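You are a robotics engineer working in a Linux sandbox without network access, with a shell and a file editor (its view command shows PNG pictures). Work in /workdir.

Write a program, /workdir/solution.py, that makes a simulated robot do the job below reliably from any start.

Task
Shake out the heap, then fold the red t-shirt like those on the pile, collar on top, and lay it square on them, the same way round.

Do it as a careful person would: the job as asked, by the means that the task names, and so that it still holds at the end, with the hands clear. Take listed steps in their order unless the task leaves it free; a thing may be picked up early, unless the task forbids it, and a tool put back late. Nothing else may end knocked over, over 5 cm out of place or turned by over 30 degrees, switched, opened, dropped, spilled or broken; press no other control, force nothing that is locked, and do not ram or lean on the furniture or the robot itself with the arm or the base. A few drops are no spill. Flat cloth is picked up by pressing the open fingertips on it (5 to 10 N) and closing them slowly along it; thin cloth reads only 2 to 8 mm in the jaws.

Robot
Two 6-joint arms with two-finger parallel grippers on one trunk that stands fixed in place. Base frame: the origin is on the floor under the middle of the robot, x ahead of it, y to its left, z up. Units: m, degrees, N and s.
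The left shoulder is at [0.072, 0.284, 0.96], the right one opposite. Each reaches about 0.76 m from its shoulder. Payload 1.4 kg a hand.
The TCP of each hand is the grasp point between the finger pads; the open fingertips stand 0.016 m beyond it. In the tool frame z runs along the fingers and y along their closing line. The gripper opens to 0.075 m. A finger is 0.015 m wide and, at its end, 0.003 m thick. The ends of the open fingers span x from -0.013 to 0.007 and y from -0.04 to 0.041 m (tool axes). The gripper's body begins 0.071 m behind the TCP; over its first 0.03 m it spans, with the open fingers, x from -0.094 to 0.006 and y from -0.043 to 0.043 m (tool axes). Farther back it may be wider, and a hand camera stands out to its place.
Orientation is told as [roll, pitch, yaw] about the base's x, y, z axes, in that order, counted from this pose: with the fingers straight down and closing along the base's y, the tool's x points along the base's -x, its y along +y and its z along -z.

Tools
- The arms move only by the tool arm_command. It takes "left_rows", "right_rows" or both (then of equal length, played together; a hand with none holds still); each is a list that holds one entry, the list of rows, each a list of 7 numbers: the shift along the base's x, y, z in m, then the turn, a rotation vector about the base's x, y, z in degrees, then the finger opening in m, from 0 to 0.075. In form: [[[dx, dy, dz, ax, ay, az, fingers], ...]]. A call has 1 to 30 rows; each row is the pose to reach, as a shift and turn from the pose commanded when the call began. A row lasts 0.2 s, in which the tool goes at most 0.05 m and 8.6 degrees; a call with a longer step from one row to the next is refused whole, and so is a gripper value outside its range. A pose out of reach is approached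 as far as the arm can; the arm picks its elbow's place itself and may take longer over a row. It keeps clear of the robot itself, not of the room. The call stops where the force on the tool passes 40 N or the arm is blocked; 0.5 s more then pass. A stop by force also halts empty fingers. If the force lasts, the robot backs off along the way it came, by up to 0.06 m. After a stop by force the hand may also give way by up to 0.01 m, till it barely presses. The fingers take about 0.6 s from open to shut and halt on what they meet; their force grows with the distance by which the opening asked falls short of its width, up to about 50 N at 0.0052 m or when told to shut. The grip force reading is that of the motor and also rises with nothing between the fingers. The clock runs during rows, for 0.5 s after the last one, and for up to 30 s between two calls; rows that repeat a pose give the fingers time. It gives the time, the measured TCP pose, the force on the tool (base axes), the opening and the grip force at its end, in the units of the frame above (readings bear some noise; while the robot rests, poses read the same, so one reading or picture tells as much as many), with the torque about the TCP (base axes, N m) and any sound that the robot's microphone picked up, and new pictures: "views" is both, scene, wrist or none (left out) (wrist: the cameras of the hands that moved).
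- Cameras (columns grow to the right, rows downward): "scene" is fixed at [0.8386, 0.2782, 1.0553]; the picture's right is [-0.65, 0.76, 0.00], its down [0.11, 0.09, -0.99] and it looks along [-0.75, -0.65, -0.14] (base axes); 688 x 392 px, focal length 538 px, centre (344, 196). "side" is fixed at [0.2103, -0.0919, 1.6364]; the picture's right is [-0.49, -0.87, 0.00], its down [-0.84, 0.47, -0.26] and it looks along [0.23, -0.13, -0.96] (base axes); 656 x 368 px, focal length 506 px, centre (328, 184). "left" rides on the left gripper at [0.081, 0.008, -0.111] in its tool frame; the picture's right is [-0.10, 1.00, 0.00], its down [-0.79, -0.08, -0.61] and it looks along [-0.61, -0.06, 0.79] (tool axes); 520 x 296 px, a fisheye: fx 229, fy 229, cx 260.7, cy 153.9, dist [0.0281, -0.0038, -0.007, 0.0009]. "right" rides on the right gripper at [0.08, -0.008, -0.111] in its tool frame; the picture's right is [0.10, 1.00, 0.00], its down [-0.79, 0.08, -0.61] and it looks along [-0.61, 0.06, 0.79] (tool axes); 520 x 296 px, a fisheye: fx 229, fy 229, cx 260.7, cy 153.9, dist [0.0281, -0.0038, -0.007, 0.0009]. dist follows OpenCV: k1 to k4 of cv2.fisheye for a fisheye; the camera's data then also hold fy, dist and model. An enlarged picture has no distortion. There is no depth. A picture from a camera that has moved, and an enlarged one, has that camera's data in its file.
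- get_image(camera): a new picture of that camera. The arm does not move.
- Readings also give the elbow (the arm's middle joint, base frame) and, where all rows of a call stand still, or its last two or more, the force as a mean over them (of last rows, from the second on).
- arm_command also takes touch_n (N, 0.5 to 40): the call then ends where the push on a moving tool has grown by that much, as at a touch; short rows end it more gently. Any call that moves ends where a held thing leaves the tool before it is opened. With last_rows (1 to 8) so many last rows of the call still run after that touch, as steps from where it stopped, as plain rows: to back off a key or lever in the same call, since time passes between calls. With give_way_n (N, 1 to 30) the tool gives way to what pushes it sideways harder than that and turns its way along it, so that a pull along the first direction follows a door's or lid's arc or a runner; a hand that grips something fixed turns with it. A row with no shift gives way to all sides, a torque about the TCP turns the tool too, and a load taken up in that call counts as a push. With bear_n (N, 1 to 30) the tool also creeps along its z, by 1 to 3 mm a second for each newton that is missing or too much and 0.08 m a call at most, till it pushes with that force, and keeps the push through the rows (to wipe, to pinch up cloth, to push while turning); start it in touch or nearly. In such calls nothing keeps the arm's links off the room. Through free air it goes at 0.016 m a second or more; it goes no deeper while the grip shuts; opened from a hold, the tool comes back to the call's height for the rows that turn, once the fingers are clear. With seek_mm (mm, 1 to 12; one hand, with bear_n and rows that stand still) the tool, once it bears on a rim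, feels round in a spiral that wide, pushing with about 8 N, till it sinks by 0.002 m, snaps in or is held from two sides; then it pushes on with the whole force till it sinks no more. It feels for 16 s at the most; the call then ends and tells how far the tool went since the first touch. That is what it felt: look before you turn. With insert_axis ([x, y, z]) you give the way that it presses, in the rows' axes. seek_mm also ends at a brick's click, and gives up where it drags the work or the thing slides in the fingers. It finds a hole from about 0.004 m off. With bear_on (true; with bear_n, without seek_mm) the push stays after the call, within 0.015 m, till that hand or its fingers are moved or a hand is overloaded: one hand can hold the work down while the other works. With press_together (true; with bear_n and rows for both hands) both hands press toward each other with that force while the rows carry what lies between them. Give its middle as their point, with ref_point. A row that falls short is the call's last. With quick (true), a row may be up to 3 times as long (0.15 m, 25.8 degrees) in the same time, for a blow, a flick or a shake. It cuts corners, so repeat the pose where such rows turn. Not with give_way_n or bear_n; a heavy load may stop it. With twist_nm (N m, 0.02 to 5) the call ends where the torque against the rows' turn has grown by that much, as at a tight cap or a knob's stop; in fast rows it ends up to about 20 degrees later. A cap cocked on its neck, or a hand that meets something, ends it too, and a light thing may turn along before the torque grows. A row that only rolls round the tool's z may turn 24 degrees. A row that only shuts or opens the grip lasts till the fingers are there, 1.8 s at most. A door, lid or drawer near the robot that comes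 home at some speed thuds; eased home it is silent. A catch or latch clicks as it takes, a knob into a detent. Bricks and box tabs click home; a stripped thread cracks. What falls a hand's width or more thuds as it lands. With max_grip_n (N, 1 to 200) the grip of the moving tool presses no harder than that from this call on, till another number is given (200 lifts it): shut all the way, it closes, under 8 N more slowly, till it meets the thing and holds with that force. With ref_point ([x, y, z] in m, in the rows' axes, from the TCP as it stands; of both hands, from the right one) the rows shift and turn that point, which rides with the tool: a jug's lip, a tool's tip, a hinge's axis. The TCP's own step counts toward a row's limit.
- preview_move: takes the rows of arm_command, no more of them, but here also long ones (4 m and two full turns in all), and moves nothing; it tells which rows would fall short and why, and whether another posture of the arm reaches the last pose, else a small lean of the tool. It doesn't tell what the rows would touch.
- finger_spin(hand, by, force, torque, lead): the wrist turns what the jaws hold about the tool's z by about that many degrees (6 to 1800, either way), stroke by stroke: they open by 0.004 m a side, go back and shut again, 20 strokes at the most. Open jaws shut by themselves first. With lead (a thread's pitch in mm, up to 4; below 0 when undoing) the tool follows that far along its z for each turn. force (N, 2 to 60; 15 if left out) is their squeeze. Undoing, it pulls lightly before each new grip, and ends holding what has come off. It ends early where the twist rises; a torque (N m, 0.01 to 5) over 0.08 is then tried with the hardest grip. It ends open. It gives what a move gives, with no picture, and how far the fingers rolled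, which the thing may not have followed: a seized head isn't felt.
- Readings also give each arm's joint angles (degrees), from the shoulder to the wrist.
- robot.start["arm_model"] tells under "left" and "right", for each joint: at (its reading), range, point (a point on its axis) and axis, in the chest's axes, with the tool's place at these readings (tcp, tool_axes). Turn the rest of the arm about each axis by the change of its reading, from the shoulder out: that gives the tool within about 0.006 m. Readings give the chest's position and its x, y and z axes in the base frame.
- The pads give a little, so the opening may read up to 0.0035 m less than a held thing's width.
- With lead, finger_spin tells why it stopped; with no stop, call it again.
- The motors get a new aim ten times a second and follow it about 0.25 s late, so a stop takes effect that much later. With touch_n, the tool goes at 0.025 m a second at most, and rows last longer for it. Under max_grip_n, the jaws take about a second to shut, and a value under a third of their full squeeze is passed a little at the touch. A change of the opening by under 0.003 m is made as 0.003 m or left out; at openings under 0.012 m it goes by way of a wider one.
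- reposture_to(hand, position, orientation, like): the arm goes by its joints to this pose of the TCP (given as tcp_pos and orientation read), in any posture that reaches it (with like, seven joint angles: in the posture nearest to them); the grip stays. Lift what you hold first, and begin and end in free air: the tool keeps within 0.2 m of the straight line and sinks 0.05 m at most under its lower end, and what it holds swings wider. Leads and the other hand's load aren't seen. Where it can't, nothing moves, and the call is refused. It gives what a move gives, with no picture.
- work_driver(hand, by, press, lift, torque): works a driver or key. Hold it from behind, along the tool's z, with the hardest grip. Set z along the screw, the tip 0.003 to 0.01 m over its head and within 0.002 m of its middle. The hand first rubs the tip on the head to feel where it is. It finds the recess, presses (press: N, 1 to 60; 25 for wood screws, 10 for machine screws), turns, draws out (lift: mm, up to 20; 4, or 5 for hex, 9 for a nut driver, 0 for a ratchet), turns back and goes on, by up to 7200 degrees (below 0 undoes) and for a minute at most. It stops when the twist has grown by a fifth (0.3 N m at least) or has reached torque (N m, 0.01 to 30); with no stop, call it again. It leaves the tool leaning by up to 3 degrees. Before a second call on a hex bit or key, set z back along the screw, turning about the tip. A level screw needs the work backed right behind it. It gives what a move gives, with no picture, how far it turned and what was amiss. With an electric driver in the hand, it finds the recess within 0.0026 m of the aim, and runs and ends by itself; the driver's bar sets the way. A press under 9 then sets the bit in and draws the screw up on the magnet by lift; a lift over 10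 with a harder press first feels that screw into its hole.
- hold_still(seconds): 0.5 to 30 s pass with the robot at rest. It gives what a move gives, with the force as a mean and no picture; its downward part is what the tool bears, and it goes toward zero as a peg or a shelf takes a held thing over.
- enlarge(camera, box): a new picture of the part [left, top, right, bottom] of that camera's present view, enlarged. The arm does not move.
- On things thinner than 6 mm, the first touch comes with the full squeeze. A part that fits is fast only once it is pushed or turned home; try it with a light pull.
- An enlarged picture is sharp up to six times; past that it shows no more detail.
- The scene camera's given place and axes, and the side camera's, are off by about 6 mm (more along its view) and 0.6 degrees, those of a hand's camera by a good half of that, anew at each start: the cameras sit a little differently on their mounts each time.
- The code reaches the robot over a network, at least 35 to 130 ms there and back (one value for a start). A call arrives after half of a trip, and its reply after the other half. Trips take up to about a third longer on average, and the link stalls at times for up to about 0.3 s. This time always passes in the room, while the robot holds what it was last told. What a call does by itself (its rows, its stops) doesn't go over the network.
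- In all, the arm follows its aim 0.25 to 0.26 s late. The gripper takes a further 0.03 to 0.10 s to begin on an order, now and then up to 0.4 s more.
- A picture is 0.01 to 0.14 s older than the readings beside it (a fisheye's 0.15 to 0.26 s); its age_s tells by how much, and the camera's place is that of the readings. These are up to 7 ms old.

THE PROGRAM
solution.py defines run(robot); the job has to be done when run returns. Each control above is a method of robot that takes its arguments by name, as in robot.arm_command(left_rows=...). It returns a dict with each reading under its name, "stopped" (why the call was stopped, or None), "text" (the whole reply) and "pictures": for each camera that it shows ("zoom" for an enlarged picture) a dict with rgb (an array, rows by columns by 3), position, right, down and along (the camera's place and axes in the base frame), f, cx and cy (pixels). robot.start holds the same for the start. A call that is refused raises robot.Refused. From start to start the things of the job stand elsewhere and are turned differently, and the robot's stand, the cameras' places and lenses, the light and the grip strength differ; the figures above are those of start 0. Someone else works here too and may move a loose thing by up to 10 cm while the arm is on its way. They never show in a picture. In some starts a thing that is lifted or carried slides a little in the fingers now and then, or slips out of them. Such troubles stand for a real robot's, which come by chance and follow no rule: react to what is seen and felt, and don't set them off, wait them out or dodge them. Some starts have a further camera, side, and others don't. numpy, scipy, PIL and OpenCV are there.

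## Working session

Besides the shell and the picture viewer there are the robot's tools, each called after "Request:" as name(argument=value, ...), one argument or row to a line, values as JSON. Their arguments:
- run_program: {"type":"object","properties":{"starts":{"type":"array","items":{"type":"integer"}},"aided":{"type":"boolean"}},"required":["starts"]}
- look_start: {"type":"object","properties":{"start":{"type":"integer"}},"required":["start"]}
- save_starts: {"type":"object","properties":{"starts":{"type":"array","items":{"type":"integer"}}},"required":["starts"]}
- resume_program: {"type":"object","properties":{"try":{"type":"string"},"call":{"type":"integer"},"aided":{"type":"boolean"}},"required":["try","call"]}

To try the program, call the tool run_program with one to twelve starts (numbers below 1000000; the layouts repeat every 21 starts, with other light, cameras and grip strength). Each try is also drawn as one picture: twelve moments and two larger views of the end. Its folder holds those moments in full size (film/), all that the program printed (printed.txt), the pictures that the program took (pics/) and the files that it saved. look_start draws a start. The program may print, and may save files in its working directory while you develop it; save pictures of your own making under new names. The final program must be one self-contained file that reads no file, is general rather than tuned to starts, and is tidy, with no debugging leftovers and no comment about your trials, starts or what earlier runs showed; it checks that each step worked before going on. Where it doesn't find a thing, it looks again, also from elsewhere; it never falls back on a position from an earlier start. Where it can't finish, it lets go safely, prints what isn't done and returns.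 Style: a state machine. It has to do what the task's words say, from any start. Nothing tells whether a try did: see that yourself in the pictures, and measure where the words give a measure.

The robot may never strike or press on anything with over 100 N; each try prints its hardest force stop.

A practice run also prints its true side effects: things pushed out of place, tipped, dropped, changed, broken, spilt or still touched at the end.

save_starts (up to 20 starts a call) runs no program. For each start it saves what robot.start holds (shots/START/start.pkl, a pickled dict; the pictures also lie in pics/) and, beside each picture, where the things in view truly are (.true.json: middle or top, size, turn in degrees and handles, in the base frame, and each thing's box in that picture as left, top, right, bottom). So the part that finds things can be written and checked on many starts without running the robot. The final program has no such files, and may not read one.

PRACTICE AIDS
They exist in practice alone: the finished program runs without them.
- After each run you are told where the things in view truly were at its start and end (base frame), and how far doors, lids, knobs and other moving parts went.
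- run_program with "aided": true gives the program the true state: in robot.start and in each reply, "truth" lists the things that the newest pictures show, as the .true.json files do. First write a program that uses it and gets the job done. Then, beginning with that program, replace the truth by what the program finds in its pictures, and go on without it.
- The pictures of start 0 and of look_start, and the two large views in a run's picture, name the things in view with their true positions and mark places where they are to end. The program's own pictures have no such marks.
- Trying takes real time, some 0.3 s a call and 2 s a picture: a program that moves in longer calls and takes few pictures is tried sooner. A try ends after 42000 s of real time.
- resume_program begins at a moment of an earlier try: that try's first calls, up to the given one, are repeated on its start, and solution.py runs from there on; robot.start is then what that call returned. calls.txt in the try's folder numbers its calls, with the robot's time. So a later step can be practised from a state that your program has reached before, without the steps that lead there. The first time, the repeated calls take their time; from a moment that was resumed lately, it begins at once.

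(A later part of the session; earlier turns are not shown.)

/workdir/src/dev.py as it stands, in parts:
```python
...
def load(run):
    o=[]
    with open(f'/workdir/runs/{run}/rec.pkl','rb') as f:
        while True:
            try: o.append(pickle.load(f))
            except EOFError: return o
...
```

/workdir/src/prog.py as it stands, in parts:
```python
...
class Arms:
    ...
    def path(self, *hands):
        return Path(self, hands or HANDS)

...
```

```bash
cd /workdir && ls && wc -l src/*.py solution.py
```

```text
build.py
calib_an.py
fake.py
hand_masks.pkl
mont.py
pics
runs
shots
show.py
solution.py
src
start0
top.py
view
vs2.py
vsearch.py
  194 src/base.py
   39 src/dev.py
  132 src/p1_geom.py
  106 src/p2_arms.py
  257 src/p3_cam.py
   74 src/p4_things.py
   34 src/p5_moves.py
  603 src/prog.py
   59 solution.py
 1498 total
```

```bash
cd /workdir && cat solution.py && cat src/dev.py && cat fake.py && cat /tmp/patch.py
```

```text
import sys; sys.path.insert(0,'/workdir/src')
from dev import *
from prog import *
def run(robot):
    robot=Rec(robot); A=Arms(robot); E=Eyes(robot)
    E.calibrate(load('008_start13')[0][3]); near,left=E.corner
    s=robot.T['red t-shirt']; hem=sorted(np.array(s['own_corners'][:2]),key=lambda p:-p[1])
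    P=A.path().fingers(0.); P.to({'left':leaning('left',[near+.02,left-.08,.82],0,-16),'right':SURVEY},by_joints=True).wait(2); E.calibrate(P.run(views='wrist')); near,left=E.corner; log('corner',E.corner,E.wrist_error)
    pinch(A,{h:fingertips_at(h,at_height(a[:2]+[.012,-.008*SIDE[h]],.742),free=0) for h,a in zip(HANDS,hem)})
    w=.148; y0=-.07
    def at(x,z,t): return {h:leaning(h,[x,y0+SIDE[h]*w,z],0,t) for h in HANDS}
    def fling(k):
        P=A.path(); P.to(at(.42,1.0,40)).to(at(.33 if k!=1 else .56,1.22,70)).run()
        rows=[(.42,1.22,70),(.55,1.21,78),(.66,1.17,82),(.67,1.04,74),(.63,.91,54),(.57,.83,36)]
        if k==1: rows=[(.5,1.22,70),(.39,1.22,70),(.33,1.22,70)]+rows
        if k==2: rows.insert(3,(.67,1.15,82))
        for r in rows: P.to(at(*r),step=.149,turn=25)
        r=P.run(quick=True,views='both'); return robot.T['red t-shirt']['neck'][0]
    res=[fling(k) for k in range(3)]; k=int(np.argmax(res)); log('fling',res)
    if res[2]<res[k]-.03: fling(k)
    P=A.path(); P.to(at(near+.04,.768,10),step=.035); let_go(P,HANDS)
    cnt=[0]
    def look(P):
        P.to({'left':ASIDE['left'],'right':SURVEY},by_joints=True,opening=0.).wait(2); r=P.run(views='both')
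        v=E.survey(r,'right'); z=E.enlarged(v,r,at_height([(.25,-.3),(.25,.15),(.75,-.3),(.75,.15)],.74)); top=E.top(v,.746); o,a=top.outline(top.coloured(*RED))
        cv2.imwrite(f'top{cnt[0]}.png',picture(E.top(z,.746,(.2,.8,-.35,.25),.001))); cnt[0]+=1; log('area',a,v.turn); return o
    o=look(P)
    def body(o,F,half):
        q=o[F.local(o)[:,0]<.22]
        def err(x):
            l=Frame(*x[:3]).local(q); return np.maximum(-l[:,0],abs(l[:,1])-x[3])
        x=least_squares(err,[*F.origin,F.angle,half],loss='cauchy',f_scale=.004,x_scale=[1,1,300,1]).x; log('body',x); return Frame(*x[:3]),x[3]
    F,half=body(o,Frame(near+.03,y0,0),.16); l=F.local(o); length=l[abs(l[:,1])<.08,0].max(); log('length',length)
    W=.088
    def fold(h,u,v,P=None):
        s=SIDE[h]; miss=pinch(A,{h:fingertips_at(h,at_height(F.world([u,s*v]),.742),F.angle,15)},lift=.015); log('miss',miss)
        r=v-W; P=A.path(h)
        for a in(50,90,130,165): P.to({h:fingertips_at(h,at_height(F.world([u,s*(W+r*np.cos(np.radians(a)))]),.752+.7*r*np.sin(np.radians(a))),F.angle,25)},step=.03)
        P.to({h:fingertips_at(h,at_height(F.world([u,s*(W-r+.003)]),.756),F.angle,25)}).wait(1)
        P.by(.001*UP,opening=.025).by(.001*UP,rows=2).by([0,-s*.012,.008]).by([-.02,0,.05],step=.03).by([-.04,s*.14,.04]).run(views='wrist')
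    P=A.path().fingers(.04); P.to({h:leaning(h,[.45,y0+SIDE[h]*.26,.9],0,10) for h in HANDS},by_joints=True).run()
    for h in HANDS:
        q=l[(l[:,0]>.27)&(l[:,0]<.42)]*[1,SIDE[h]]; m=q[:,1].max(); u=q[q[:,1]>m-.008,0].mean(); log('sleeve',h,u,m); fold(h,u,m-.01)
    look(A.path())
    P=A.path().fingers(.04); P.to({h:leaning(h,[.35,y0+SIDE[h]*.26,.9],0,0) for h in HANDS},by_joints=True).run()
    for h in HANDS: fold(h,.02,half-.009)
    o=look(A.path()); F,half=body(o,F,.09); l=F.local(o); length=l[abs(l[:,1])<.08,0].max(); log('length',length)
    def two(u,z): return {h:fingertips_at(h,at_height(F.world([u,SIDE[h]*(half-.008)]),z),F.angle-SIDE[h]*15,10) for h in HANDS}
    log('miss',pinch(A,two(.018,.742))); P=A.path(); end=length-.06
    for f,z in((.2,.85),(.5,.91),(.8,.84),(1,.772)): P.to(two(.018+f*(end-.018),z),step=.04)
    P.wait(1); let_go(P,HANDS); o=look(P)
    (x,y),size,ang=cv2.minAreaRect(o.astype(np.float32)); B=Box(x,y,ang,np.array(size)/2).turned_to(F.angle); log('pack',B.origin,B.angle,B.half*2)
    corner=B.world(-B.half*[1,.55]); yaw=B.angle+25; d=rz(yaw)[:,0]
    def scoop(s,z,op,lean=72):
        R=tool(yaw,lean,-90); n=tool(yaw,lean+90)[:,2]; return {'right':(at_height(corner,z)+s*d-.016*R[:,2]+n*(op/2+.003),R)}
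    P=A.path().fingers(.06,['right']); P.to({**scoop(-.02,.80,.06),'left':forward('left',[20,-10,100,82,90,0])},by_joints=True).to(scoop(-.02,.737,.06),step=.02).wait(1).run(views='both')
    P=A.path('right'); P.to(scoop(.07,.738,.06),step=.02).run(views='both')
    P.to(scoop(.07,.745,.014),opening=.014,rows=3).by(.001*UP,opening=0.).by(.003*UP,rows=3).run(views='both')
    P=A.path(); P.to({'right':leaning('right',[.52,-.12,.98],yaw,84,-90),'left':leaning('left',[.5,.17,.98],-60,20)},step=.03).wait(1).run(views='both')
import sys,time,pickle,re,os
sys.path.insert(0,'/workdir/src')
import numpy as np, cv2
np.set_printoptions(precision=3,suppress=True,linewidth=200)
def log(*a):
    with open('log.txt','a') as f: print(*a,file=f)
def start_no(): return int(re.search(r'start(\d+)',os.getcwd()).group(1))
class Rec:
    """Dev wrapper: logs and keeps every reply."""
    def __init__(s,robot):
        s._r=robot; s.start=robot.start; s.Refused=robot.Refused; s.n=0; s.T={}; s.job=None; s.dump('start',{},robot.start)
    def dump(s,name,kw,r):
        for t in r.get('truth',[]): s.T[t['name']]=t
        with open('rec.pkl','ab') as f: pickle.dump((s.n,name,kw,r),f)
    def __getattr__(s,name):
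        def call(**kw):
            t=time.time(); r=getattr(s._r,name)(**kw); s.n+=1; s.dump(name,kw,r)
            if name=='arm_command':
                extra=[l for l in r['text'].split('\n') if l and not l.startswith(('t:','left_','right_','chest','left joint','right joint'))]
                o=f"#{s.n} t{r['t']:.1f} {time.time()-t:.0f}s"
                for h in('left','right'):
                    if h+'_rows' in kw: o+=f" | {h[0]} {np.array(r[h+'_tcp_pos'])} F{np.array(r[h+'_force']).round().astype(int)} w{r[h+'_gripper_width']*1000:.1f} g{r[h+'_grip_force']:.0f}"
                log(o,r['stopped'] or '',*extra)
                for t in r.get('truth',[]):
                    if t['name'].startswith('red') and kw.get('views')=='both': log('     truth',t['own_corners'],t['neck'],t['lies_open'],t['top_z'])
            return r
        return call
def load(run):
    o=[]
    with open(f'/workdir/runs/{run}/rec.pkl','rb') as f:
        while True:
            try: o.append(pickle.load(f))
            except EOFError: return o
def picture(top): return (np.clip(top.rgb[::-1,::-1,::-1],0,1.4)*180).astype(np.uint8).copy()
def px(top,p): return (np.array(top.rgb.shape[1::-1])-1-((np.asarray(p)[...,:2]-top.origin)/top.cell)[...,::-1]).round().astype(np.int32)
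def sheet(ims,cols,out='/workdir/view/a.jpg'):
    H=max(i.shape[0] for i in ims); W=max(i.shape[1] for i in ims); ims=[np.pad(i,((0,H-i.shape[0]),(0,W-i.shape[1]),(0,0))) for i in ims]
    while len(ims)%cols: ims.append(np.zeros_like(ims[0]))
    cv2.imwrite(out,np.vstack([np.hstack(ims[i:i+cols]) for i in range(0,len(ims),cols)]))
"""Kinematic stand-in to catch crashes and unreachable rows: python3 fake.py RUN:CALL ..."""
import sys,os,pickle,runpy,re,json,glob; sys.path.insert(0,'/workdir/src')
from dev import *
import prog; from prog import *
class Fake:
    class Refused(Exception): pass
    def __init__(s,spec):
        T={}; run,c=spec.split(':'); L=load(run); L=L[:int(c)+1] if int(c)>=0 else L; s.start={}; pics={}
        for _,_,_,r in L:
            s.start.update(r); pics.update(r.get('pictures',{}))
            for t in r.get('truth',[]): T[t['name']]=t
        pics.setdefault('zoom',pics['scene']); s.start['pictures']=pics
        s.start['truth']=list(T.values()); s.start['stopped']=None; s.start['text']=''; s.r=dict(s.start); s.t0=s.r['t']; s.p={h:read_pose(s.r,h) for h in HANDS}; s.bad=[]; s.n=0
    def arm_command(s,**kw):
        r=s.r=dict(s.r); s.n+=1
        for h in HANDS:
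            if h+'_rows' not in kw: continue
            rows=np.array(kw[h+'_rows'][0]); k=3 if kw.get('quick') else 1; prev=np.zeros(7)
            for i,w in enumerate(rows):
                assert np.linalg.norm(w[:3]-prev[:3])<=.05*k and np.linalg.norm(to_rotvec(from_rotvec(w[3:6])@from_rotvec(prev[3:6]).T))<=8.6*k,('step',h); prev=w
                p,R=s.p[h][0]+w[:3],from_rotvec(w[3:6])@s.p[h][1]
                if slack(h,p,R)<0: s.bad.append((s.n,h,i,p,inverse(h,p,R)))
            s.p[h]=p,R; r[h+'_tcp_pos']=list(p); r[h+'_orientation']=list(Rotation.from_matrix(R@DOWN).as_euler('xyz',degrees=True)); r[h+'_gripper_width']=max(w[6],.003)
        r['t']=r['t']+.2*len(rows)+.6; return r
    def __getattr__(s,n): return lambda **kw:s.r
if __name__=='__main__':
  for spec in sys.argv[1:]:
    n=re.search(r'(\d+)(:-?\d+)?$',spec).group(1); d=f'/tmp/fake_start{n}'; os.makedirs(d,exist_ok=True); os.chdir(d); os.system('rm -f *'); f=Fake(spec)
    if os.path.exists('/tmp/patch.py'): exec(open('/tmp/patch.py').read())
    try: runpy.run_path('/workdir/solution.py')['run'](f)
    except Exception as e:
        import traceback; print(n,[l.strip()[:130] for l in traceback.format_exc().splitlines() if "File" in l or "Error" in l or 'Trouble' in l][-5:])
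    print(spec,'t %.0f'%(f.r['t']-f.t0),len(f.bad),f.bad[:3])
k=[0]; _c=Eyes.calibrate
def cal(s,r):
    if s.corner is None: _c(s,r)
Eyes.calibrate=cal
def outl(s,m):
    k[0]+=1
    P=[(0,-.16),(.28,-.16),(.27,-.2),(.34,-.23),(.45,-.06),(.45,.06),(.34,.23),(.27,.2),(.28,.16),(0,.16)] if k[0]<3 else [(0,-.09),(.45,-.09),(.45,.09),(0,.09)] if k[0]==3 else [(.22,-.09),(.45,-.09),(.45,.09),(.22,.09)]
    P=np.array(P)+[.28,-.07]; return np.vstack([np.linspace(a,b,50) for a,b in zip(P,np.roll(P,-1,0))]),.1
TopView.outline=outl
```

```bash
cd /workdir && cat src/p1_geom.py src/p2_arms.py src/p5_moves.py
```

```text
"""Shake out a red t-shirt, fold it like those on the pile and lay it on them."""
import cv2
import numpy as np
from scipy.ndimage import map_coordinates
from scipy.optimize import least_squares, minimize
from scipy.spatial.transform import Rotation

HANDS = ('left', 'right')
TABLE_Z = 0.74
UP = np.array([0., 0., 1.])


class Trouble(Exception):
    """A step did not work; the message says how."""


# ---------------------------------------------------------------- geometry

def rx(a):
    c, s = np.cos(np.radians(a)), np.sin(np.radians(a))
    return np.array([[1, 0, 0], [0, c, -s], [0, s, c]])


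def ry(a):
    c, s = np.cos(np.radians(a)), np.sin(np.radians(a))
    return np.array([[c, 0, s], [0, 1, 0], [-s, 0, c]])


def rz(a):
    c, s = np.cos(np.radians(a)), np.sin(np.radians(a))
    return np.array([[c, -s, 0], [s, c, 0], [0, 0, 1]])


def to_rotvec(R):
    return Rotation.from_matrix(R).as_rotvec(degrees=True)


def from_rotvec(v):
    return Rotation.from_rotvec(v, degrees=True).as_matrix()


def heading(v):
    return float(np.degrees(np.arctan2(v[1], v[0])))


def wrap(a, period=360):
    return (a + period / 2) % period - period / 2


def unit(v):
    return v / np.linalg.norm(v, axis=-1, keepdims=True)


def at_height(xy, z):
    xy = np.asarray(xy, float)[..., :2]
    return np.concatenate([xy, np.full(xy.shape[:-1] + (1,), z)], -1)


class Frame:
    """A place and heading on the table: u runs along the heading, v to its left."""

    def __init__(self, x, y, angle):
        self.origin, self.angle = np.array([x, y], float), float(angle)
        self.axes = rz(angle)[:2, :2]

    def world(self, uv):
        return self.origin + np.asarray(uv, float) @ self.axes.T

    def local(self, xy):
        return (np.asarray(xy, float)[..., :2] - self.origin) @ self.axes


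# -------------------------------------------------------------- kinematics

DOWN = np.diag([-1., 1., -1.])
SIDE = {'left': 1., 'right': -1.}
BASE = {'left': np.array([0.06, 0.3, 0.96]), 'right': np.array([0.06, -0.3, 0.96])}
UPPER_ARM, FOREARM, FOREARM_RISE, WRIST_LINK = 0.264, 0.245, 0.06, 0.074
WRIST_TO_TCP = np.array([0.044, 0., 0.1663])
FINGERTIP = 0.016
JOINT_LOW = np.array([-148., -88., 18., -88., 2., -118.])
JOINT_HIGH = np.array([173., 118., 175., 88., 178., 118.])


def tool(yaw=0., lean=0., roll=0.):
    """Fingers down, leaned towards the heading `yaw`, closing across it unless rolled."""
    return rz(yaw) @ ry(-lean) @ rz(roll) @ DOWN


def forward(hand, q):
    s = -SIDE[hand]
    R = rz(s * q[0])
    p = BASE[hand] + R @ [0.02, 0, 0]
    R = R @ ry(q[1])
    p = p + R @ [0, 0, UPPER_ARM]
    R = R @ ry(q[2] - 90)
    p = p + R @ [FOREARM, 0, FOREARM_RISE]
    R = R @ ry(q[3] - 90)
    p = p + R @ [0, 0, -WRIST_LINK]
    R = R @ rx(-s * (q[4] - 90)) @ rz(-s * q[5]) @ DOWN
    return p + R @ WRIST_TO_TCP, R


def inverse(hand, p, R):
    s = -SIDE[hand]
    w = p - R @ WRIST_TO_TCP - BASE[hand]
    azimuth = heading(w)
    M = rz(-azimuth) @ R @ DOWN
    pitch = np.arctan2(M[0, 2], M[2, 2])
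    swing = np.degrees(np.arcsin(np.clip(-M[1, 2], -1, 1)))
    roll = np.degrees(np.arctan2(M[1, 0], M[1, 1]))
    x = np.hypot(w[0], w[1]) - 0.02 + WRIST_LINK * np.sin(pitch)
    z = w[2] + WRIST_LINK * np.cos(pitch)
    fore = np.hypot(FOREARM, FOREARM_RISE)
    c = (x * x + z * z - UPPER_ARM ** 2 - fore ** 2) / (2 * UPPER_ARM * fore)
    if abs(c) > 1:
        return None
    bend = np.arccos(c)
    q2 = np.degrees(np.arctan2(x, z) - np.arctan2(fore * np.sin(bend), UPPER_ARM + fore * c))
    q3 = np.degrees(bend + np.arctan2(FOREARM_RISE, FOREARM))
    return np.array([s * azimuth, q2, q3, np.degrees(pitch) - q2 - q3 + 180, 90 - s * swing, -s * roll])


def slack(hand, p, R):
    """Degrees left to the nearest joint limit; negative when the pose is out of reach."""
    q = inverse(hand, np.asarray(p, float), R)
    return -99. if q is None else min((q - JOINT_LOW).min(), (JOINT_HIGH - q).min())


def read_pose(reply, hand):
    turn = Rotation.from_euler('xyz', reply[hand + '_orientation'], degrees=True)
    return np.array(reply[hand + '_tcp_pos']), turn.as_matrix() @ DOWN


def leaning(hand, p, yaw=0., lean=0., roll=0., room=4., limits=(-30, 110)):
    """The pose at p whose lean is nearest to the wished one and within reach."""
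    p = np.array(p, float)
    for trial in sorted(range(limits[0], limits[1] + 1, 2), key=lambda t: abs(t - lean)):
        R = tool(yaw, trial, roll)
        if slack(hand, p, R) > room:
            return p, R
    raise Trouble(f'the {hand} hand cannot reach {np.round(p, 2)}')


# ------------------------------------------------------------------ motion

class Arms:
    """Keeps the commanded poses and sends rows to the robot."""

    def __init__(self, robot):
        self.robot, self.reply = robot, robot.start
        self.aim = {h: read_pose(self.reply, h) for h in HANDS}
        self.opening = {h: self.width(h) if self.width(h) > 0.015 else 0. for h in HANDS}

    def width(self, hand):
        return min(self.reply[hand + '_gripper_width'], 0.075)

    def path(self, *hands):
        return Path(self, hands or HANDS)

    def play(self, rows, views=None, **options):
        count = len(next(iter(rows.values())))
        for first in range(0, count, 30):
            part = {h: r[first:first + 30] for h, r in rows.items()}
            arguments = {h + '_rows': [[[*map(float, p - self.aim[h][0]), *map(float, to_rotvec(R @ self.aim[h][1].T)),
                                         float(opening)] for p, R, opening in r]] for h, r in part.items()}
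            if views and first + 30 >= count:
                arguments['views'] = views
            try:
                self.reply = self.robot.arm_command(**arguments, **options)
            except self.robot.Refused as refusal:
                raise Trouble(f'a move was refused: {refusal}')
            short = next((line for line in self.reply['text'].splitlines() if 'out of reach' in line), None)
            cut = self.reply['stopped'] or short
            for h, r in part.items():
                self.aim[h] = read_pose(self.reply, h) if cut else r[-1][:2]
                self.opening[h] = r[-1][2]
                if cut:
                    self.opening[h] = self.width(h) if self.width(h) > 0.02 or r[0][2] > 0 else 0.
            if cut and not ('touch_n' in options and self.reply['stopped']):
                raise Trouble(cut)
            if cut:
                break
        return self.reply


class Path:
    """Rows for one or both hands, put together stretch by stretch."""

    def __init__(self, arms, hands):
        self.arms, self.rows = arms, {h: [] for h in hands}
        self.at, self.opening = dict(arms.aim), dict(arms.opening)

    @staticmethod
    def _between(hand, start, goal, count, by_joints):
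        steps = np.arange(1, count + 1) / count
        if by_joints:
            a, b = inverse(hand, *start), inverse(hand, *goal)
            if a is not None and b is not None:
                return [forward(hand, a + (b - a) * s) for s in steps]
        turn = to_rotvec(goal[1] @ start[1].T)
        return [(start[0] + (goal[0] - start[0]) * s, from_rotvec(turn * s) @ start[1]) for s in steps]

    def to(self, goals, step=0.047, turn=8.3, rows=1, by_joints=False, opening=None):
        """Move the given hands together, in as few rows as the step and turn per row allow."""
        goals = {h: (np.array(g[0], float), g[1]) for h, g in goals.items()}
        while True:
            poses = {h: self._between(h, self.at[h], g, rows, by_joints) for h, g in goals.items()}
            need = max([max(np.linalg.norm(b[0] - a[0]) / step, np.linalg.norm(to_rotvec(b[1] @ a[1].T)) / turn)
                        for h in poses for a, b in zip([self.at[h]] + poses[h], poses[h])], default=0)
            if need <= 1:
                break
            rows = max(rows + 1, int(rows * need))
        for h in self.rows:
            begin = self.opening[h]
            if h in goals:
                self.at[h] = goals[h]
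                self.opening[h] = begin if opening is None else opening
            widths = np.linspace(begin, self.opening[h], rows + 1)[1:]
            self.rows[h] += [(*pose, w) for pose, w in zip(poses.get(h, [self.at[h]] * rows), widths)]
        return self

    def by(self, shift, hands=None, **how):
        return self.to({h: (self.at[h][0] + shift, self.at[h][1]) for h in hands or self.rows}, **how)

    def wait(self, rows=1):
        return self.to({}, rows=rows)

    def fingers(self, opening, hands=None):
        """Set the opening for the rows that follow."""
        self.opening.update({h: opening for h in hands or self.rows})
        return self

    def run(self, **options):
        rows, self.rows = self.rows, {h: [] for h in self.rows}
        reply = self.arms.play(rows, **options)
        self.at, self.opening = dict(self.arms.aim), dict(self.arms.opening)
        return reply


# ------------------------------------------------------------------- moves

SURVEY = forward('right', [51, -8, 50, 82, 105, -112])
ASIDE = {h: forward(h, [-10, 0, 55, 82, 90, 0]) for h in HANDS}
PRESS = 0.010


def fingertips_at(hand, point, yaw=0., free=20., lean=0., room=4.):
    """A pose with the fingertips at the point, closing across `yaw` give or take `free`, and fairly upright."""
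    options = [(abs(t - lean) + 30 * (d / max(free, 1)) ** 2, yaw + d, t)
               for d in np.arange(-free, free + 1, 5.) for t in range(-30, 47, 2)]
    for _, y, t in sorted(options):
        R = tool(y, t)
        p = np.asarray(point, float) - FINGERTIP * R[:, 2]
        if slack(hand, p, R) > room and slack(hand, p + 0.05 * UP, R) > 1:
            return p, R
    raise Trouble(f'the {hand} hand cannot reach {np.round(point, 2)}')


def pinch(arms, poses, opening=0.04, lift=0.03):
    """Press the open fingertips on the cloth, close them along it and raise it a little."""
    path = arms.path(*poses).fingers(opening)
    path.to({h: (p + 0.05 * UP, R) for h, (p, R) in poses.items()}, by_joints=True)
    path.to({h: (p - PRESS * UP, R) for h, (p, R) in poses.items()}, step=0.025).by(-0.001 * UP)
    path.by(0.002 * UP, opening=0.014, rows=3).by(0.001 * UP, opening=0.).by(0.003 * UP, rows=3)
    path.by((lift + 0.005) * UP, step=0.02).run()
    return [h for h in poses if arms.width(h) < 0.0008]


def let_go(path, hands, opening=0.03, back=0.05):
    path.by(0.001 * UP, hands, opening=opening).by(0.002 * UP, hands, rows=2)
    return path.to({h: (path.at[h][0] - back * path.at[h][1][:, 2] + 0.02 * UP, path.at[h][1]) for h in hands}, step=0.03)
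```

```bash
cd /workdir && cat src/p3_cam.py src/p4_things.py build.py
```

```text
# ----------------------------------------------------------------- cameras

class View:
    """A picture with its camera, which may be turned about the fingertips to correct it."""

    def __init__(self, picture, hand, reply):
        self.picture, self.rgb, self.hand = picture, picture['rgb'], hand
        self.pivot, R = read_pose(reply, hand)
        azimuth = heading(self.pivot - R @ WRIST_TO_TCP - BASE[hand])
        pitch_axis = rz(azimuth)[:, 1]
        self.wrist_axes = np.array([pitch_axis, unit(np.cross(pitch_axis, R[:, 2])), R[:, 2]]).T
        self.clear = clear_of_hand(picture, reply[hand + '_gripper_width'])
        self.correct(np.zeros(3))

    def correct(self, turn, shift=0.):
        c, R = self.picture, from_rotvec(turn)
        self.turn, self.shift = turn, shift
        self.position = self.pivot + R @ (c['position'] - self.pivot) + shift
        self.axes = R @ np.array([c['right'], c['down'], c['along']]).T
        return self

    def _distort(self, angle):
        k, a = self.picture['dist'], angle * angle
        return 1 + a * (k[0] + a * (k[1] + a * (k[2] + a * k[3])))

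    def project(self, points):
        c = self.picture
        x, y, z = np.moveaxis((np.asarray(points, float) - self.position) @ self.axes, -1, 0)
        if 'dist' in c:
            r = np.hypot(x, y) + 1e-12
            angle = np.arctan2(r, z)
            scale = angle * self._distort(np.minimum(angle, 1.4)) / r
        else:
            scale = 1 / np.maximum(z, 1e-6)
        return np.stack([c['cx'] + c['f'] * scale * x, c['cy'] + c.get('fy', c['f']) * scale * y], -1)

    def rays(self, pixels):
        c = self.picture
        x = (pixels[..., 0] - c['cx']) / c['f']
        y = (pixels[..., 1] - c['cy']) / c.get('fy', c['f'])
        z = np.ones_like(x)
        if 'dist' in c:
            angle = r = np.hypot(x, y) + 1e-12
            for _ in range(6):
                angle = r / self._distort(angle)
            z = r / np.tan(angle)
        return unit(np.stack([x, y, z], -1)) @ self.axes.T

    def on_plane(self, pixels, z):
        d = self.rays(np.asarray(pixels, float))
        return self.position + d * ((z - self.position[2]) / d[..., 2])[..., None]


def sample(image, pixels, order=1):
    return map_coordinates(image, [pixels[..., 1], pixels[..., 0]], order=order)


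def clear_of_hand(picture, opening):
    """Mask of the pixels that neither the gripper nor the lens's rim covers."""
    mask = np.zeros(picture['rgb'].shape[:2], np.uint8)
    if 'dist' not in picture:
        return mask + 1
    cv2.circle(mask, (260, 154), 250, 1, -1)
    mask[:2] = mask[-2:] = 0
    for s in (-1, 1):
        finger = np.array([(-14, 108), (14, 108), (100, 215), (100, 296), (-14, 296)], float)
        finger[:, 0] = 260 + s * (finger[:, 0] + 760 * opening)
        cv2.fillPoly(mask, [finger.astype(np.int32)], 0)
    mask[212:, 130:395] = 0
    return mask


def table_colour(view):
    """The table top's colour as this camera shows it."""
    pixels = view.project(at_height(np.mgrid[0.42:0.8:0.02, -0.9:0.28:0.02].reshape(2, -1).T, TABLE_Z))
    pixels = pixels[sample(view.clear, pixels, 0) > 0].astype(int)
    colours = view.rgb[pixels[:, 1], pixels[:, 0]].astype(float)
    return np.median(colours[colours[:, 2] >= np.median(colours[:, 2])], 0) if len(colours) > 30 else None


class TableEdges:
    """The table's near edge (0) and left edge (1) as one hand-camera view shows them."""

    INWARD = np.array([[1., 0, 0], [0, -1, 0]])

    def __init__(self, view, white):
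        self.view = view
        rgb = cv2.GaussianBlur(view.rgb.astype(np.float32), (0, 0), 0.9) / white
        light = rgb.mean(2)
        likeness = light - 1.5 * (rgb.max(2) - rgb.min(2))
        self.likeness = np.minimum(likeness / np.percentile(likeness[view.clear > 0], 85), 1.2)
        self.on_table = np.clip((self.likeness - 0.5) / 0.15, 0, 1) * view.clear
        self.rays = [np.zeros((0, 3))] * 2

    def _line(self, edge, offset, span, slope, count):
        """Pixels along an edge and the pixel directions that lead onto the table."""
        along = np.linspace(*span, count)
        across = np.asarray(offset)[..., None] + np.asarray(slope)[..., None] * (along - np.mean(span))
        along = np.broadcast_to(along, across.shape)
        points = at_height(np.stack([along, across] if edge else [across, along], -1), TABLE_Z)
        pixels = self.view.project(points)
        normal = unit(np.gradient(pixels, axis=-2))[..., ::-1] * [1, -1]
        inward = self.view.project(points + 0.003 * self.INWARD[edge]) - pixels
        return pixels, normal * np.sign((normal * inward).sum(-1, keepdims=True))

    def search(self, edge, limits, span, most_slope):
        """Find the edge among the lines within these limits; returns its offset, or None."""
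        offset, slope = np.meshgrid(np.arange(*limits, 0.003), np.arange(-most_slope, most_slope, 0.008))
        pixels, inward = self._line(edge, offset, span, slope, 50)
        inner, outer = pixels + 2.5 * inward, pixels - 2.5 * inward
        step = np.clip(sample(self.likeness, inner) - sample(self.likeness, outer), 0, 0.25)
        weight = sample(self.on_table, inner) * sample(self.on_table, pixels + 10 * inward)
        strength = (step * weight * sample(self.view.clear, outer, 0)).mean(-1)
        best = np.unravel_index(strength.argmax(), strength.shape)
        if strength[best] > 0.035:
            self._trace(edge, *self._line(edge, offset[best], span, slope[best], 100))
            return offset[best]

    def _trace(self, edge, pixels, inward):
        """Keep the rays through the steepest steps close to a line."""
        s = np.arange(-4.5, 4.51, 0.5)
        across = pixels[:, None] + s[:, None] * inward[:, None]
        profile = sample(self.likeness, across)
        step = profile[:, 4:] - profile[:, :-4]
        rows, best = np.arange(len(step)), step.argmax(1).clip(1, step.shape[1] - 2)
        a, b, c = (step[rows, best + i] for i in (-1, 0, 1))
        found = pixels + (s[2:-2][best] + 0.25 * (a - c) / np.minimum(a - 2 * b + c, -1e-6))[:, None] * inward
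        good = (b > 0.06) & (b >= a) & (b >= c) & (sample(self.view.clear, across, 0).min(1) > 0)
        self.rays[edge] = self.view.rays(found[good & (sample(self.on_table, across[:, -1]) > 0.5)]) @ self.view.axes

    def misfit(self, corner):
        """How far, in pixels, the traced edges lie off those through the table's corner."""
        normals = unit(np.cross(at_height(corner, TABLE_Z) - self.view.position, np.cross(self.INWARD, UP)))
        return np.concatenate([r @ self.view.axes.T @ n for r, n in zip(self.rays, normals)]) * self.view.picture['f']


def robust_fit(misfits, priors, start):
    """Least squares that lets go of outliers among the misfits (pixels)."""
    x = np.array(start, float)
    for scale in (4., 0.7):
        def errors(y):
            m = misfits(y)
            return np.r_[0.5 * np.sign(m) * np.sqrt(np.log1p((m / scale) ** 2)), priors(y)]
        x = least_squares(errors, x, max_nfev=30).x
    misfits(x)
    return x


class Eyes:
    """Takes hand-camera pictures and corrects their cameras by the table's edges.

    The hands are truly turned a few degrees off their readings, about the fingertips.
    """

    def __init__(self, robot):
        self.robot = robot
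        self.wrist_error = {h: np.zeros(3) for h in HANDS}
        self.white, self.corner, self.seen = {}, None, []

    def view(self, reply, hand):
        view = View(reply['pictures'][hand], hand, reply)
        return view.correct(view.wrist_axes @ self.wrist_error[hand])

    def calibrate(self, reply):
        """Add this reply's pictures to those that fix the table's near left corner and the wrists' errors."""
        for hand in HANDS:
            if hand in reply['pictures']:
                view = self.view(reply, hand)
                white = self.white.get(hand, table_colour(view))
                if white is not None:
                    self.white[hand] = white
                    self.seen.append(TableEdges(view, white))
                    self._find_edges(self.seen[-1], 0.05)
        if self.corner is None:
            return False

        def misfits(x):
            for edges, own in zip(self.seen, x[8:].reshape(-1, 6)):
                wrist = x[2:8].reshape(2, 3)[HANDS.index(edges.view.hand)]
                edges.view.correct(edges.view.wrist_axes @ wrist + own[:3], own[3:] / 1000)
            return np.concatenate([edges.misfit(self.corner + x[:2] / 1000) for edges in self.seen])

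        spread = np.r_[100, 100, [2.5, 1.5, 3.5] * 2, [0.7, 0.7, 0.7, 3, 3, 3] * len(self.seen)]
        x = robust_fit(misfits, lambda x: x / spread,
                       np.r_[0, 0, self.wrist_error['left'], self.wrist_error['right'], np.zeros(6 * len(self.seen))])
        self.corner = self.corner + x[:2] / 1000
        self.wrist_error = dict(zip(HANDS, x[2:8].reshape(2, 3)))
        return True

    def _find_edges(self, edges, doubt):
        y = edges.view.position[1]
        half = 1.6 * (edges.view.position[2] - TABLE_Z)
        span = max(y - half, -0.95), min(y + half, 0.28)
        if self.corner is None:
            near = edges.search(0, (0.12, 0.55), span, 0.16)
            left = near and edges.search(1, (0.15, 0.6), (near + 0.04, near + 0.45), 0.16)
            self.corner = np.array([near, left]) if left else None
        else:
            near, left = self.corner
            doubt_left = doubt * (1 + 2 * abs(left - y))
            edges.search(0, (near - doubt, near + doubt), span, 3 * doubt)
            edges.search(1, (left - doubt_left, left + doubt_left), (near + 0.02, near + min(half, 0.55)), 3 * doubt)

    def survey(self, reply, hand):
        """A view from afar, set right by the table's edges in it."""
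        view = self.view(reply, hand)
        edges, turn = TableEdges(view, self.white[hand]), view.turn
        self._find_edges(edges, 0.03)

        def misfits(x):
            view.correct(turn + x[:3], x[3:] / 1000)
            return edges.misfit(self.corner)

        robust_fit(misfits, lambda x: x / [0.8, 0.8, 0.8, 3, 3, 3], np.zeros(6))
        return view

    def enlarged(self, view, reply, points):
        """A sharper picture of these points from the camera that took the view."""
        pixels = view.project(points)
        size = view.rgb.shape[1::-1]
        low = np.clip(pixels.min(0), 0, np.subtract(size, 24))
        high = np.clip(pixels.max(0), low + 24, size)
        picture = self.robot.enlarge(camera=view.hand, box=[int(v) for v in (*low, *high)])['pictures']['zoom']
        return View(picture, view.hand, reply).correct(view.turn, view.shift)

    def top(self, view, z, box=(0.1, 1.05, -0.6, 0.45), cell=0.002):
        return TopView(view, self.white[view.hand], z, box, cell)


class TopView:
    """A picture redrawn as a map of the plane at height z: rows run along x, columns along y."""

    def __init__(self, view, white, z, box, cell):
        self.view, self.z, self.cell, self.origin = view, z, cell, np.array([box[0], box[2]])
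        self.points = np.moveaxis(np.mgrid[box[0]:box[1]:cell, box[2]:box[3]:cell], 0, -1)
        pixels = view.project(at_height(self.points, z)).astype(np.float32)
        self.rgb = (cv2.remap(view.rgb, pixels, None, cv2.INTER_CUBIC) + 3.) / (white + 3)
        self.clear = cv2.remap(view.clear, pixels, None, cv2.INTER_NEAREST) > 0
        r, g, b = np.moveaxis(np.log(cv2.GaussianBlur(self.rgb, (0, 0), 1.)), -1, 0)
        self.hue, self.chroma = np.degrees(np.arctan2(g - b, r - g)), np.hypot(g - b, r - g)

    def coloured(self, hues, chroma):
        mask = (self.hue > hues[0]) & (self.hue < hues[1]) & (self.chroma > chroma) & (self.rgb.max(2) > 0.15)
        return cv2.morphologyEx(mask.astype(np.uint8), cv2.MORPH_OPEN, np.ones((3, 3), np.uint8))

    def outline(self, mask):
        """The outline of the largest patch, as points on the table, and its area."""
        contours = cv2.findContours(mask, cv2.RETR_EXTERNAL, cv2.CHAIN_APPROX_NONE)[0]
        if not contours:
            return np.zeros((0, 2)), 0.
        contour = max(contours, key=cv2.contourArea)
        return self.origin + contour[:, 0, ::-1] * self.cell, cv2.contourArea(contour) * self.cell ** 2

    def value(self, image, points, order=1):
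        return sample(image, ((points - self.origin) / self.cell)[..., ::-1], order)


# ------------------------------------------------------------------ things

RED = (-15, 30), 0.33
CARDBOARD = (34, 63), 0.17
TRAY_HEIGHT = 0.055
PILE_TOP, SHIRT_ON_PILE = TABLE_Z + 0.042, 0.021


class Box(Frame):
    """A rectangle on the table; `half` holds half its length (along u) and half its width."""

    def __init__(self, x, y, angle, half):
        super().__init__(x, y, angle)
        self.half = np.array(half, float)

    def corners(self):
        return self.world(self.half * [(-1, -1), (1, -1), (1, 1), (-1, 1)])

    def turned_to(self, angle):
        """The same rectangle, described by the one of its four headings nearest to angle."""
        quarters = int(np.round(wrap(angle - self.angle) / 90))
        return Box(*self.origin, wrap(self.angle + 90 * quarters), self.half[::-1] if quarters % 2 else self.half)


def outside(polygon, points):
    """Signed distance of points from a convex, anticlockwise polygon."""
    normals = unit(np.roll(polygon, -1, 0) - polygon)[:, ::-1] * [1, -1]
    return ((points[:, None] - polygon) * normals).sum(-1).max(1)


def fit_box(top, mask, depth):
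    """The upright box with its top in the map's plane that has the mask's outline, and the misfit."""
    outline, area = top.outline(mask)
    if area < 0.015:
        return None, 1.
    (x, y), size, angle = cv2.minAreaRect(outline.astype(np.float32))
    outline = outline[top.value(cv2.erode(top.clear.astype(np.uint8), np.ones((5, 5))), outline, 0) > 0]
    if len(outline) < 100:
        return None, 1.
    eye = top.view.position
    shrink = (eye[2] - top.z) / (eye[2] - top.z + depth)

    def errors(p):
        rim = Box(*p[:3], p[3:]).corners()
        hull = np.vstack([rim, eye[:2] + (rim - eye[:2]) * shrink])
        return outside(hull[cv2.convexHull(hull.astype(np.float32), returnPoints=False)[:, 0]], outline)

    fit = least_squares(errors, [x, y, angle, size[0] / 2, size[1] / 2], loss='cauchy', f_scale=0.003,
                        x_scale=[1, 1, 400, 1, 1])
    return Box(*fit.x[:3], fit.x[3:]), float(np.percentile(abs(fit.fun), 70))


def find_tray(eyes, view):
    near, left = eyes.corner
    top = eyes.top(view, TABLE_Z + TRAY_HEIGHT, (near - 0.05, near + 0.68, -0.75, left))
    mask = cv2.morphologyEx(top.coloured(*CARDBOARD), cv2.MORPH_CLOSE, np.ones((5, 5), np.uint8))
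    tray, misfit = fit_box(top, mask, TRAY_HEIGHT)
    return tray.turned_to(0) if misfit < 0.005 and tray.half.min() > 0.07 else None


def pile_mask(top):
    """Cloth that is neither red nor cardboard."""
    return top.coloured((65, 181), 0.22) | top.coloured((-181, -60), 0.15)


def find_pile(eyes, view):
    near, left = eyes.corner
    top = eyes.top(view, PILE_TOP - 0.005, (near - 0.02, near + 0.66, left - 1.38, -0.4))
    pile, misfit = fit_box(top, top.coloured((65, 110), 0.25), SHIRT_ON_PILE - 0.01)
    if misfit > 0.008 or pile.half.min() < 0.07:
        return None
    return pile.turned_to(pile.angle + (90 if pile.half[1] > pile.half[0] else 0))
import glob
open('/workdir/src/prog.py','w').write(''.join(open(f).read() for f in sorted(glob.glob('/workdir/src/p[0-9]_*.py'))))
```

View /workdir/start0/pics/000_side.png

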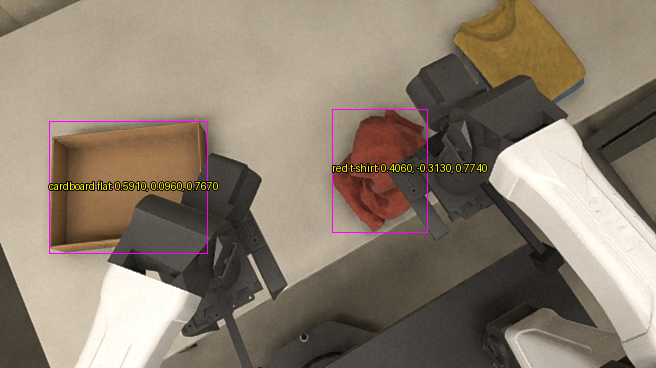

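```bash
cd /workdir && nproc && free -g | head -2 && python3 fake.py 008_start13:22; cat show.py; python3 - <<'E'
import sys; sys.path.insert(0,'src')
from dev import *
L=load('008_start13'); T={}
for n,_,_,r in L[:23]:
    for t in r.get('truth',[]): T[t['name']]=t
for k,v in T.items(): print(k,v)
E
```

```text
2
               total        used        free      shared  buff/cache   available
Mem:               3           0           3           0           0           3
13 ['File "/workdir/solution.py", line 43, in run', 'File "/workdir/solution.py", line 38, in fold', 'File "/workdir/src/prog.py", line 588, in fingertips_at', "raise Trouble(f'the {hand} hand cannot reach {np.round(point, 2)}')", 'prog.Trouble: the left hand cannot reach [ 0.61 -0.11  0.78]']
008_start13:22 t 43 0 []
"""show.py cols width run:call:cam ...   (call may be negative or * for all; cam may be *) -> view/a.jpg"""
import sys; sys.path.insert(0,'/workdir/src')
from base import *
cols,W=int(sys.argv[1]),int(sys.argv[2]); ims=[]; cache={}
for spec in sys.argv[3:]:
    run,call,cam=spec.split(':'); L=cache.setdefault(run,None) or load(run); cache[run]=L
    S=[(n,k,c) for n,_,_,r in L for k,c in r.get('pictures',{}).items() if cam=='*' or k in cam.split(',')]
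    if call!='*':
        S=[s for x in call.split(',') for s in([S[int(x)]] if int(x)<0 else [s for s in S if s[0]==int(x)])]
    for n,k,c in S:
        im=c['rgb'][...,::-1].copy(); s=W/im.shape[1]
        im=cv2.resize(im,None,fx=s,fy=s,interpolation=cv2.INTER_AREA if s<1 else cv2.INTER_CUBIC)[:,:W]
        cv2.putText(im,f'{run} {n} {k}',(4,14),0,.45,(255,255,0),1); ims.append(im)
rows=[]
for i in range(0,len(ims),cols):
    r=ims[i:i+cols]; H=max(x.shape[0] for x in r); M=np.zeros((H,W*cols,3),np.uint8)
    for j,x in enumerate(r): M[:x.shape[0],j*W:j*W+x.shape[1]]=x
    rows.append(M)
cv2.imwrite('/workdir/view/a.jpg',np.vstack(rows))
red t-shirt {'name': 'red t-shirt', 'centre': [0.632, -0.035, 0.748], 'corners': [[0.739, -0.257, 0.755], [0.722, 0.142, 0.76], [0.444, 0.137, 0.747], [0.424, -0.182, 0.749]], 'top_z': 0.791, 'own_corners': [[0.444, 0.137, 0.747], [0.424, -0.182, 0.749], [0.723, -0.261, 0.744], [0.702, 0.131, 0.765]], 'lies_open': 0.7, 'neck': [0.631, -0.035, 0.742]}
cardboard flat {'name': 'cardboard flat', 'centre': [0.791, 0.283, 0.767], 'size': [0.26, 0.2, 0.055], 'yaw': -76.0, 'tilt': 0, 'foot_top_z': [0.74, 0.795]}
folded yellow t-shirt {'name': 'folded yellow t-shirt', 'centre': [0.571, -0.627, 0.771], 'size': [0.189, 0.229, 0.021], 'yaw': -69.0, 'tilt': 0, 'foot_top_z': [0.761, 0.782]}
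folded blue t-shirt {'name': 'folded blue t-shirt', 'centre': [0.573, -0.633, 0.75], 'size': [0.189, 0.229, 0.021], 'yaw': -72.0, 'tilt': 0, 'foot_top_z': [0.738, 0.762]}
```

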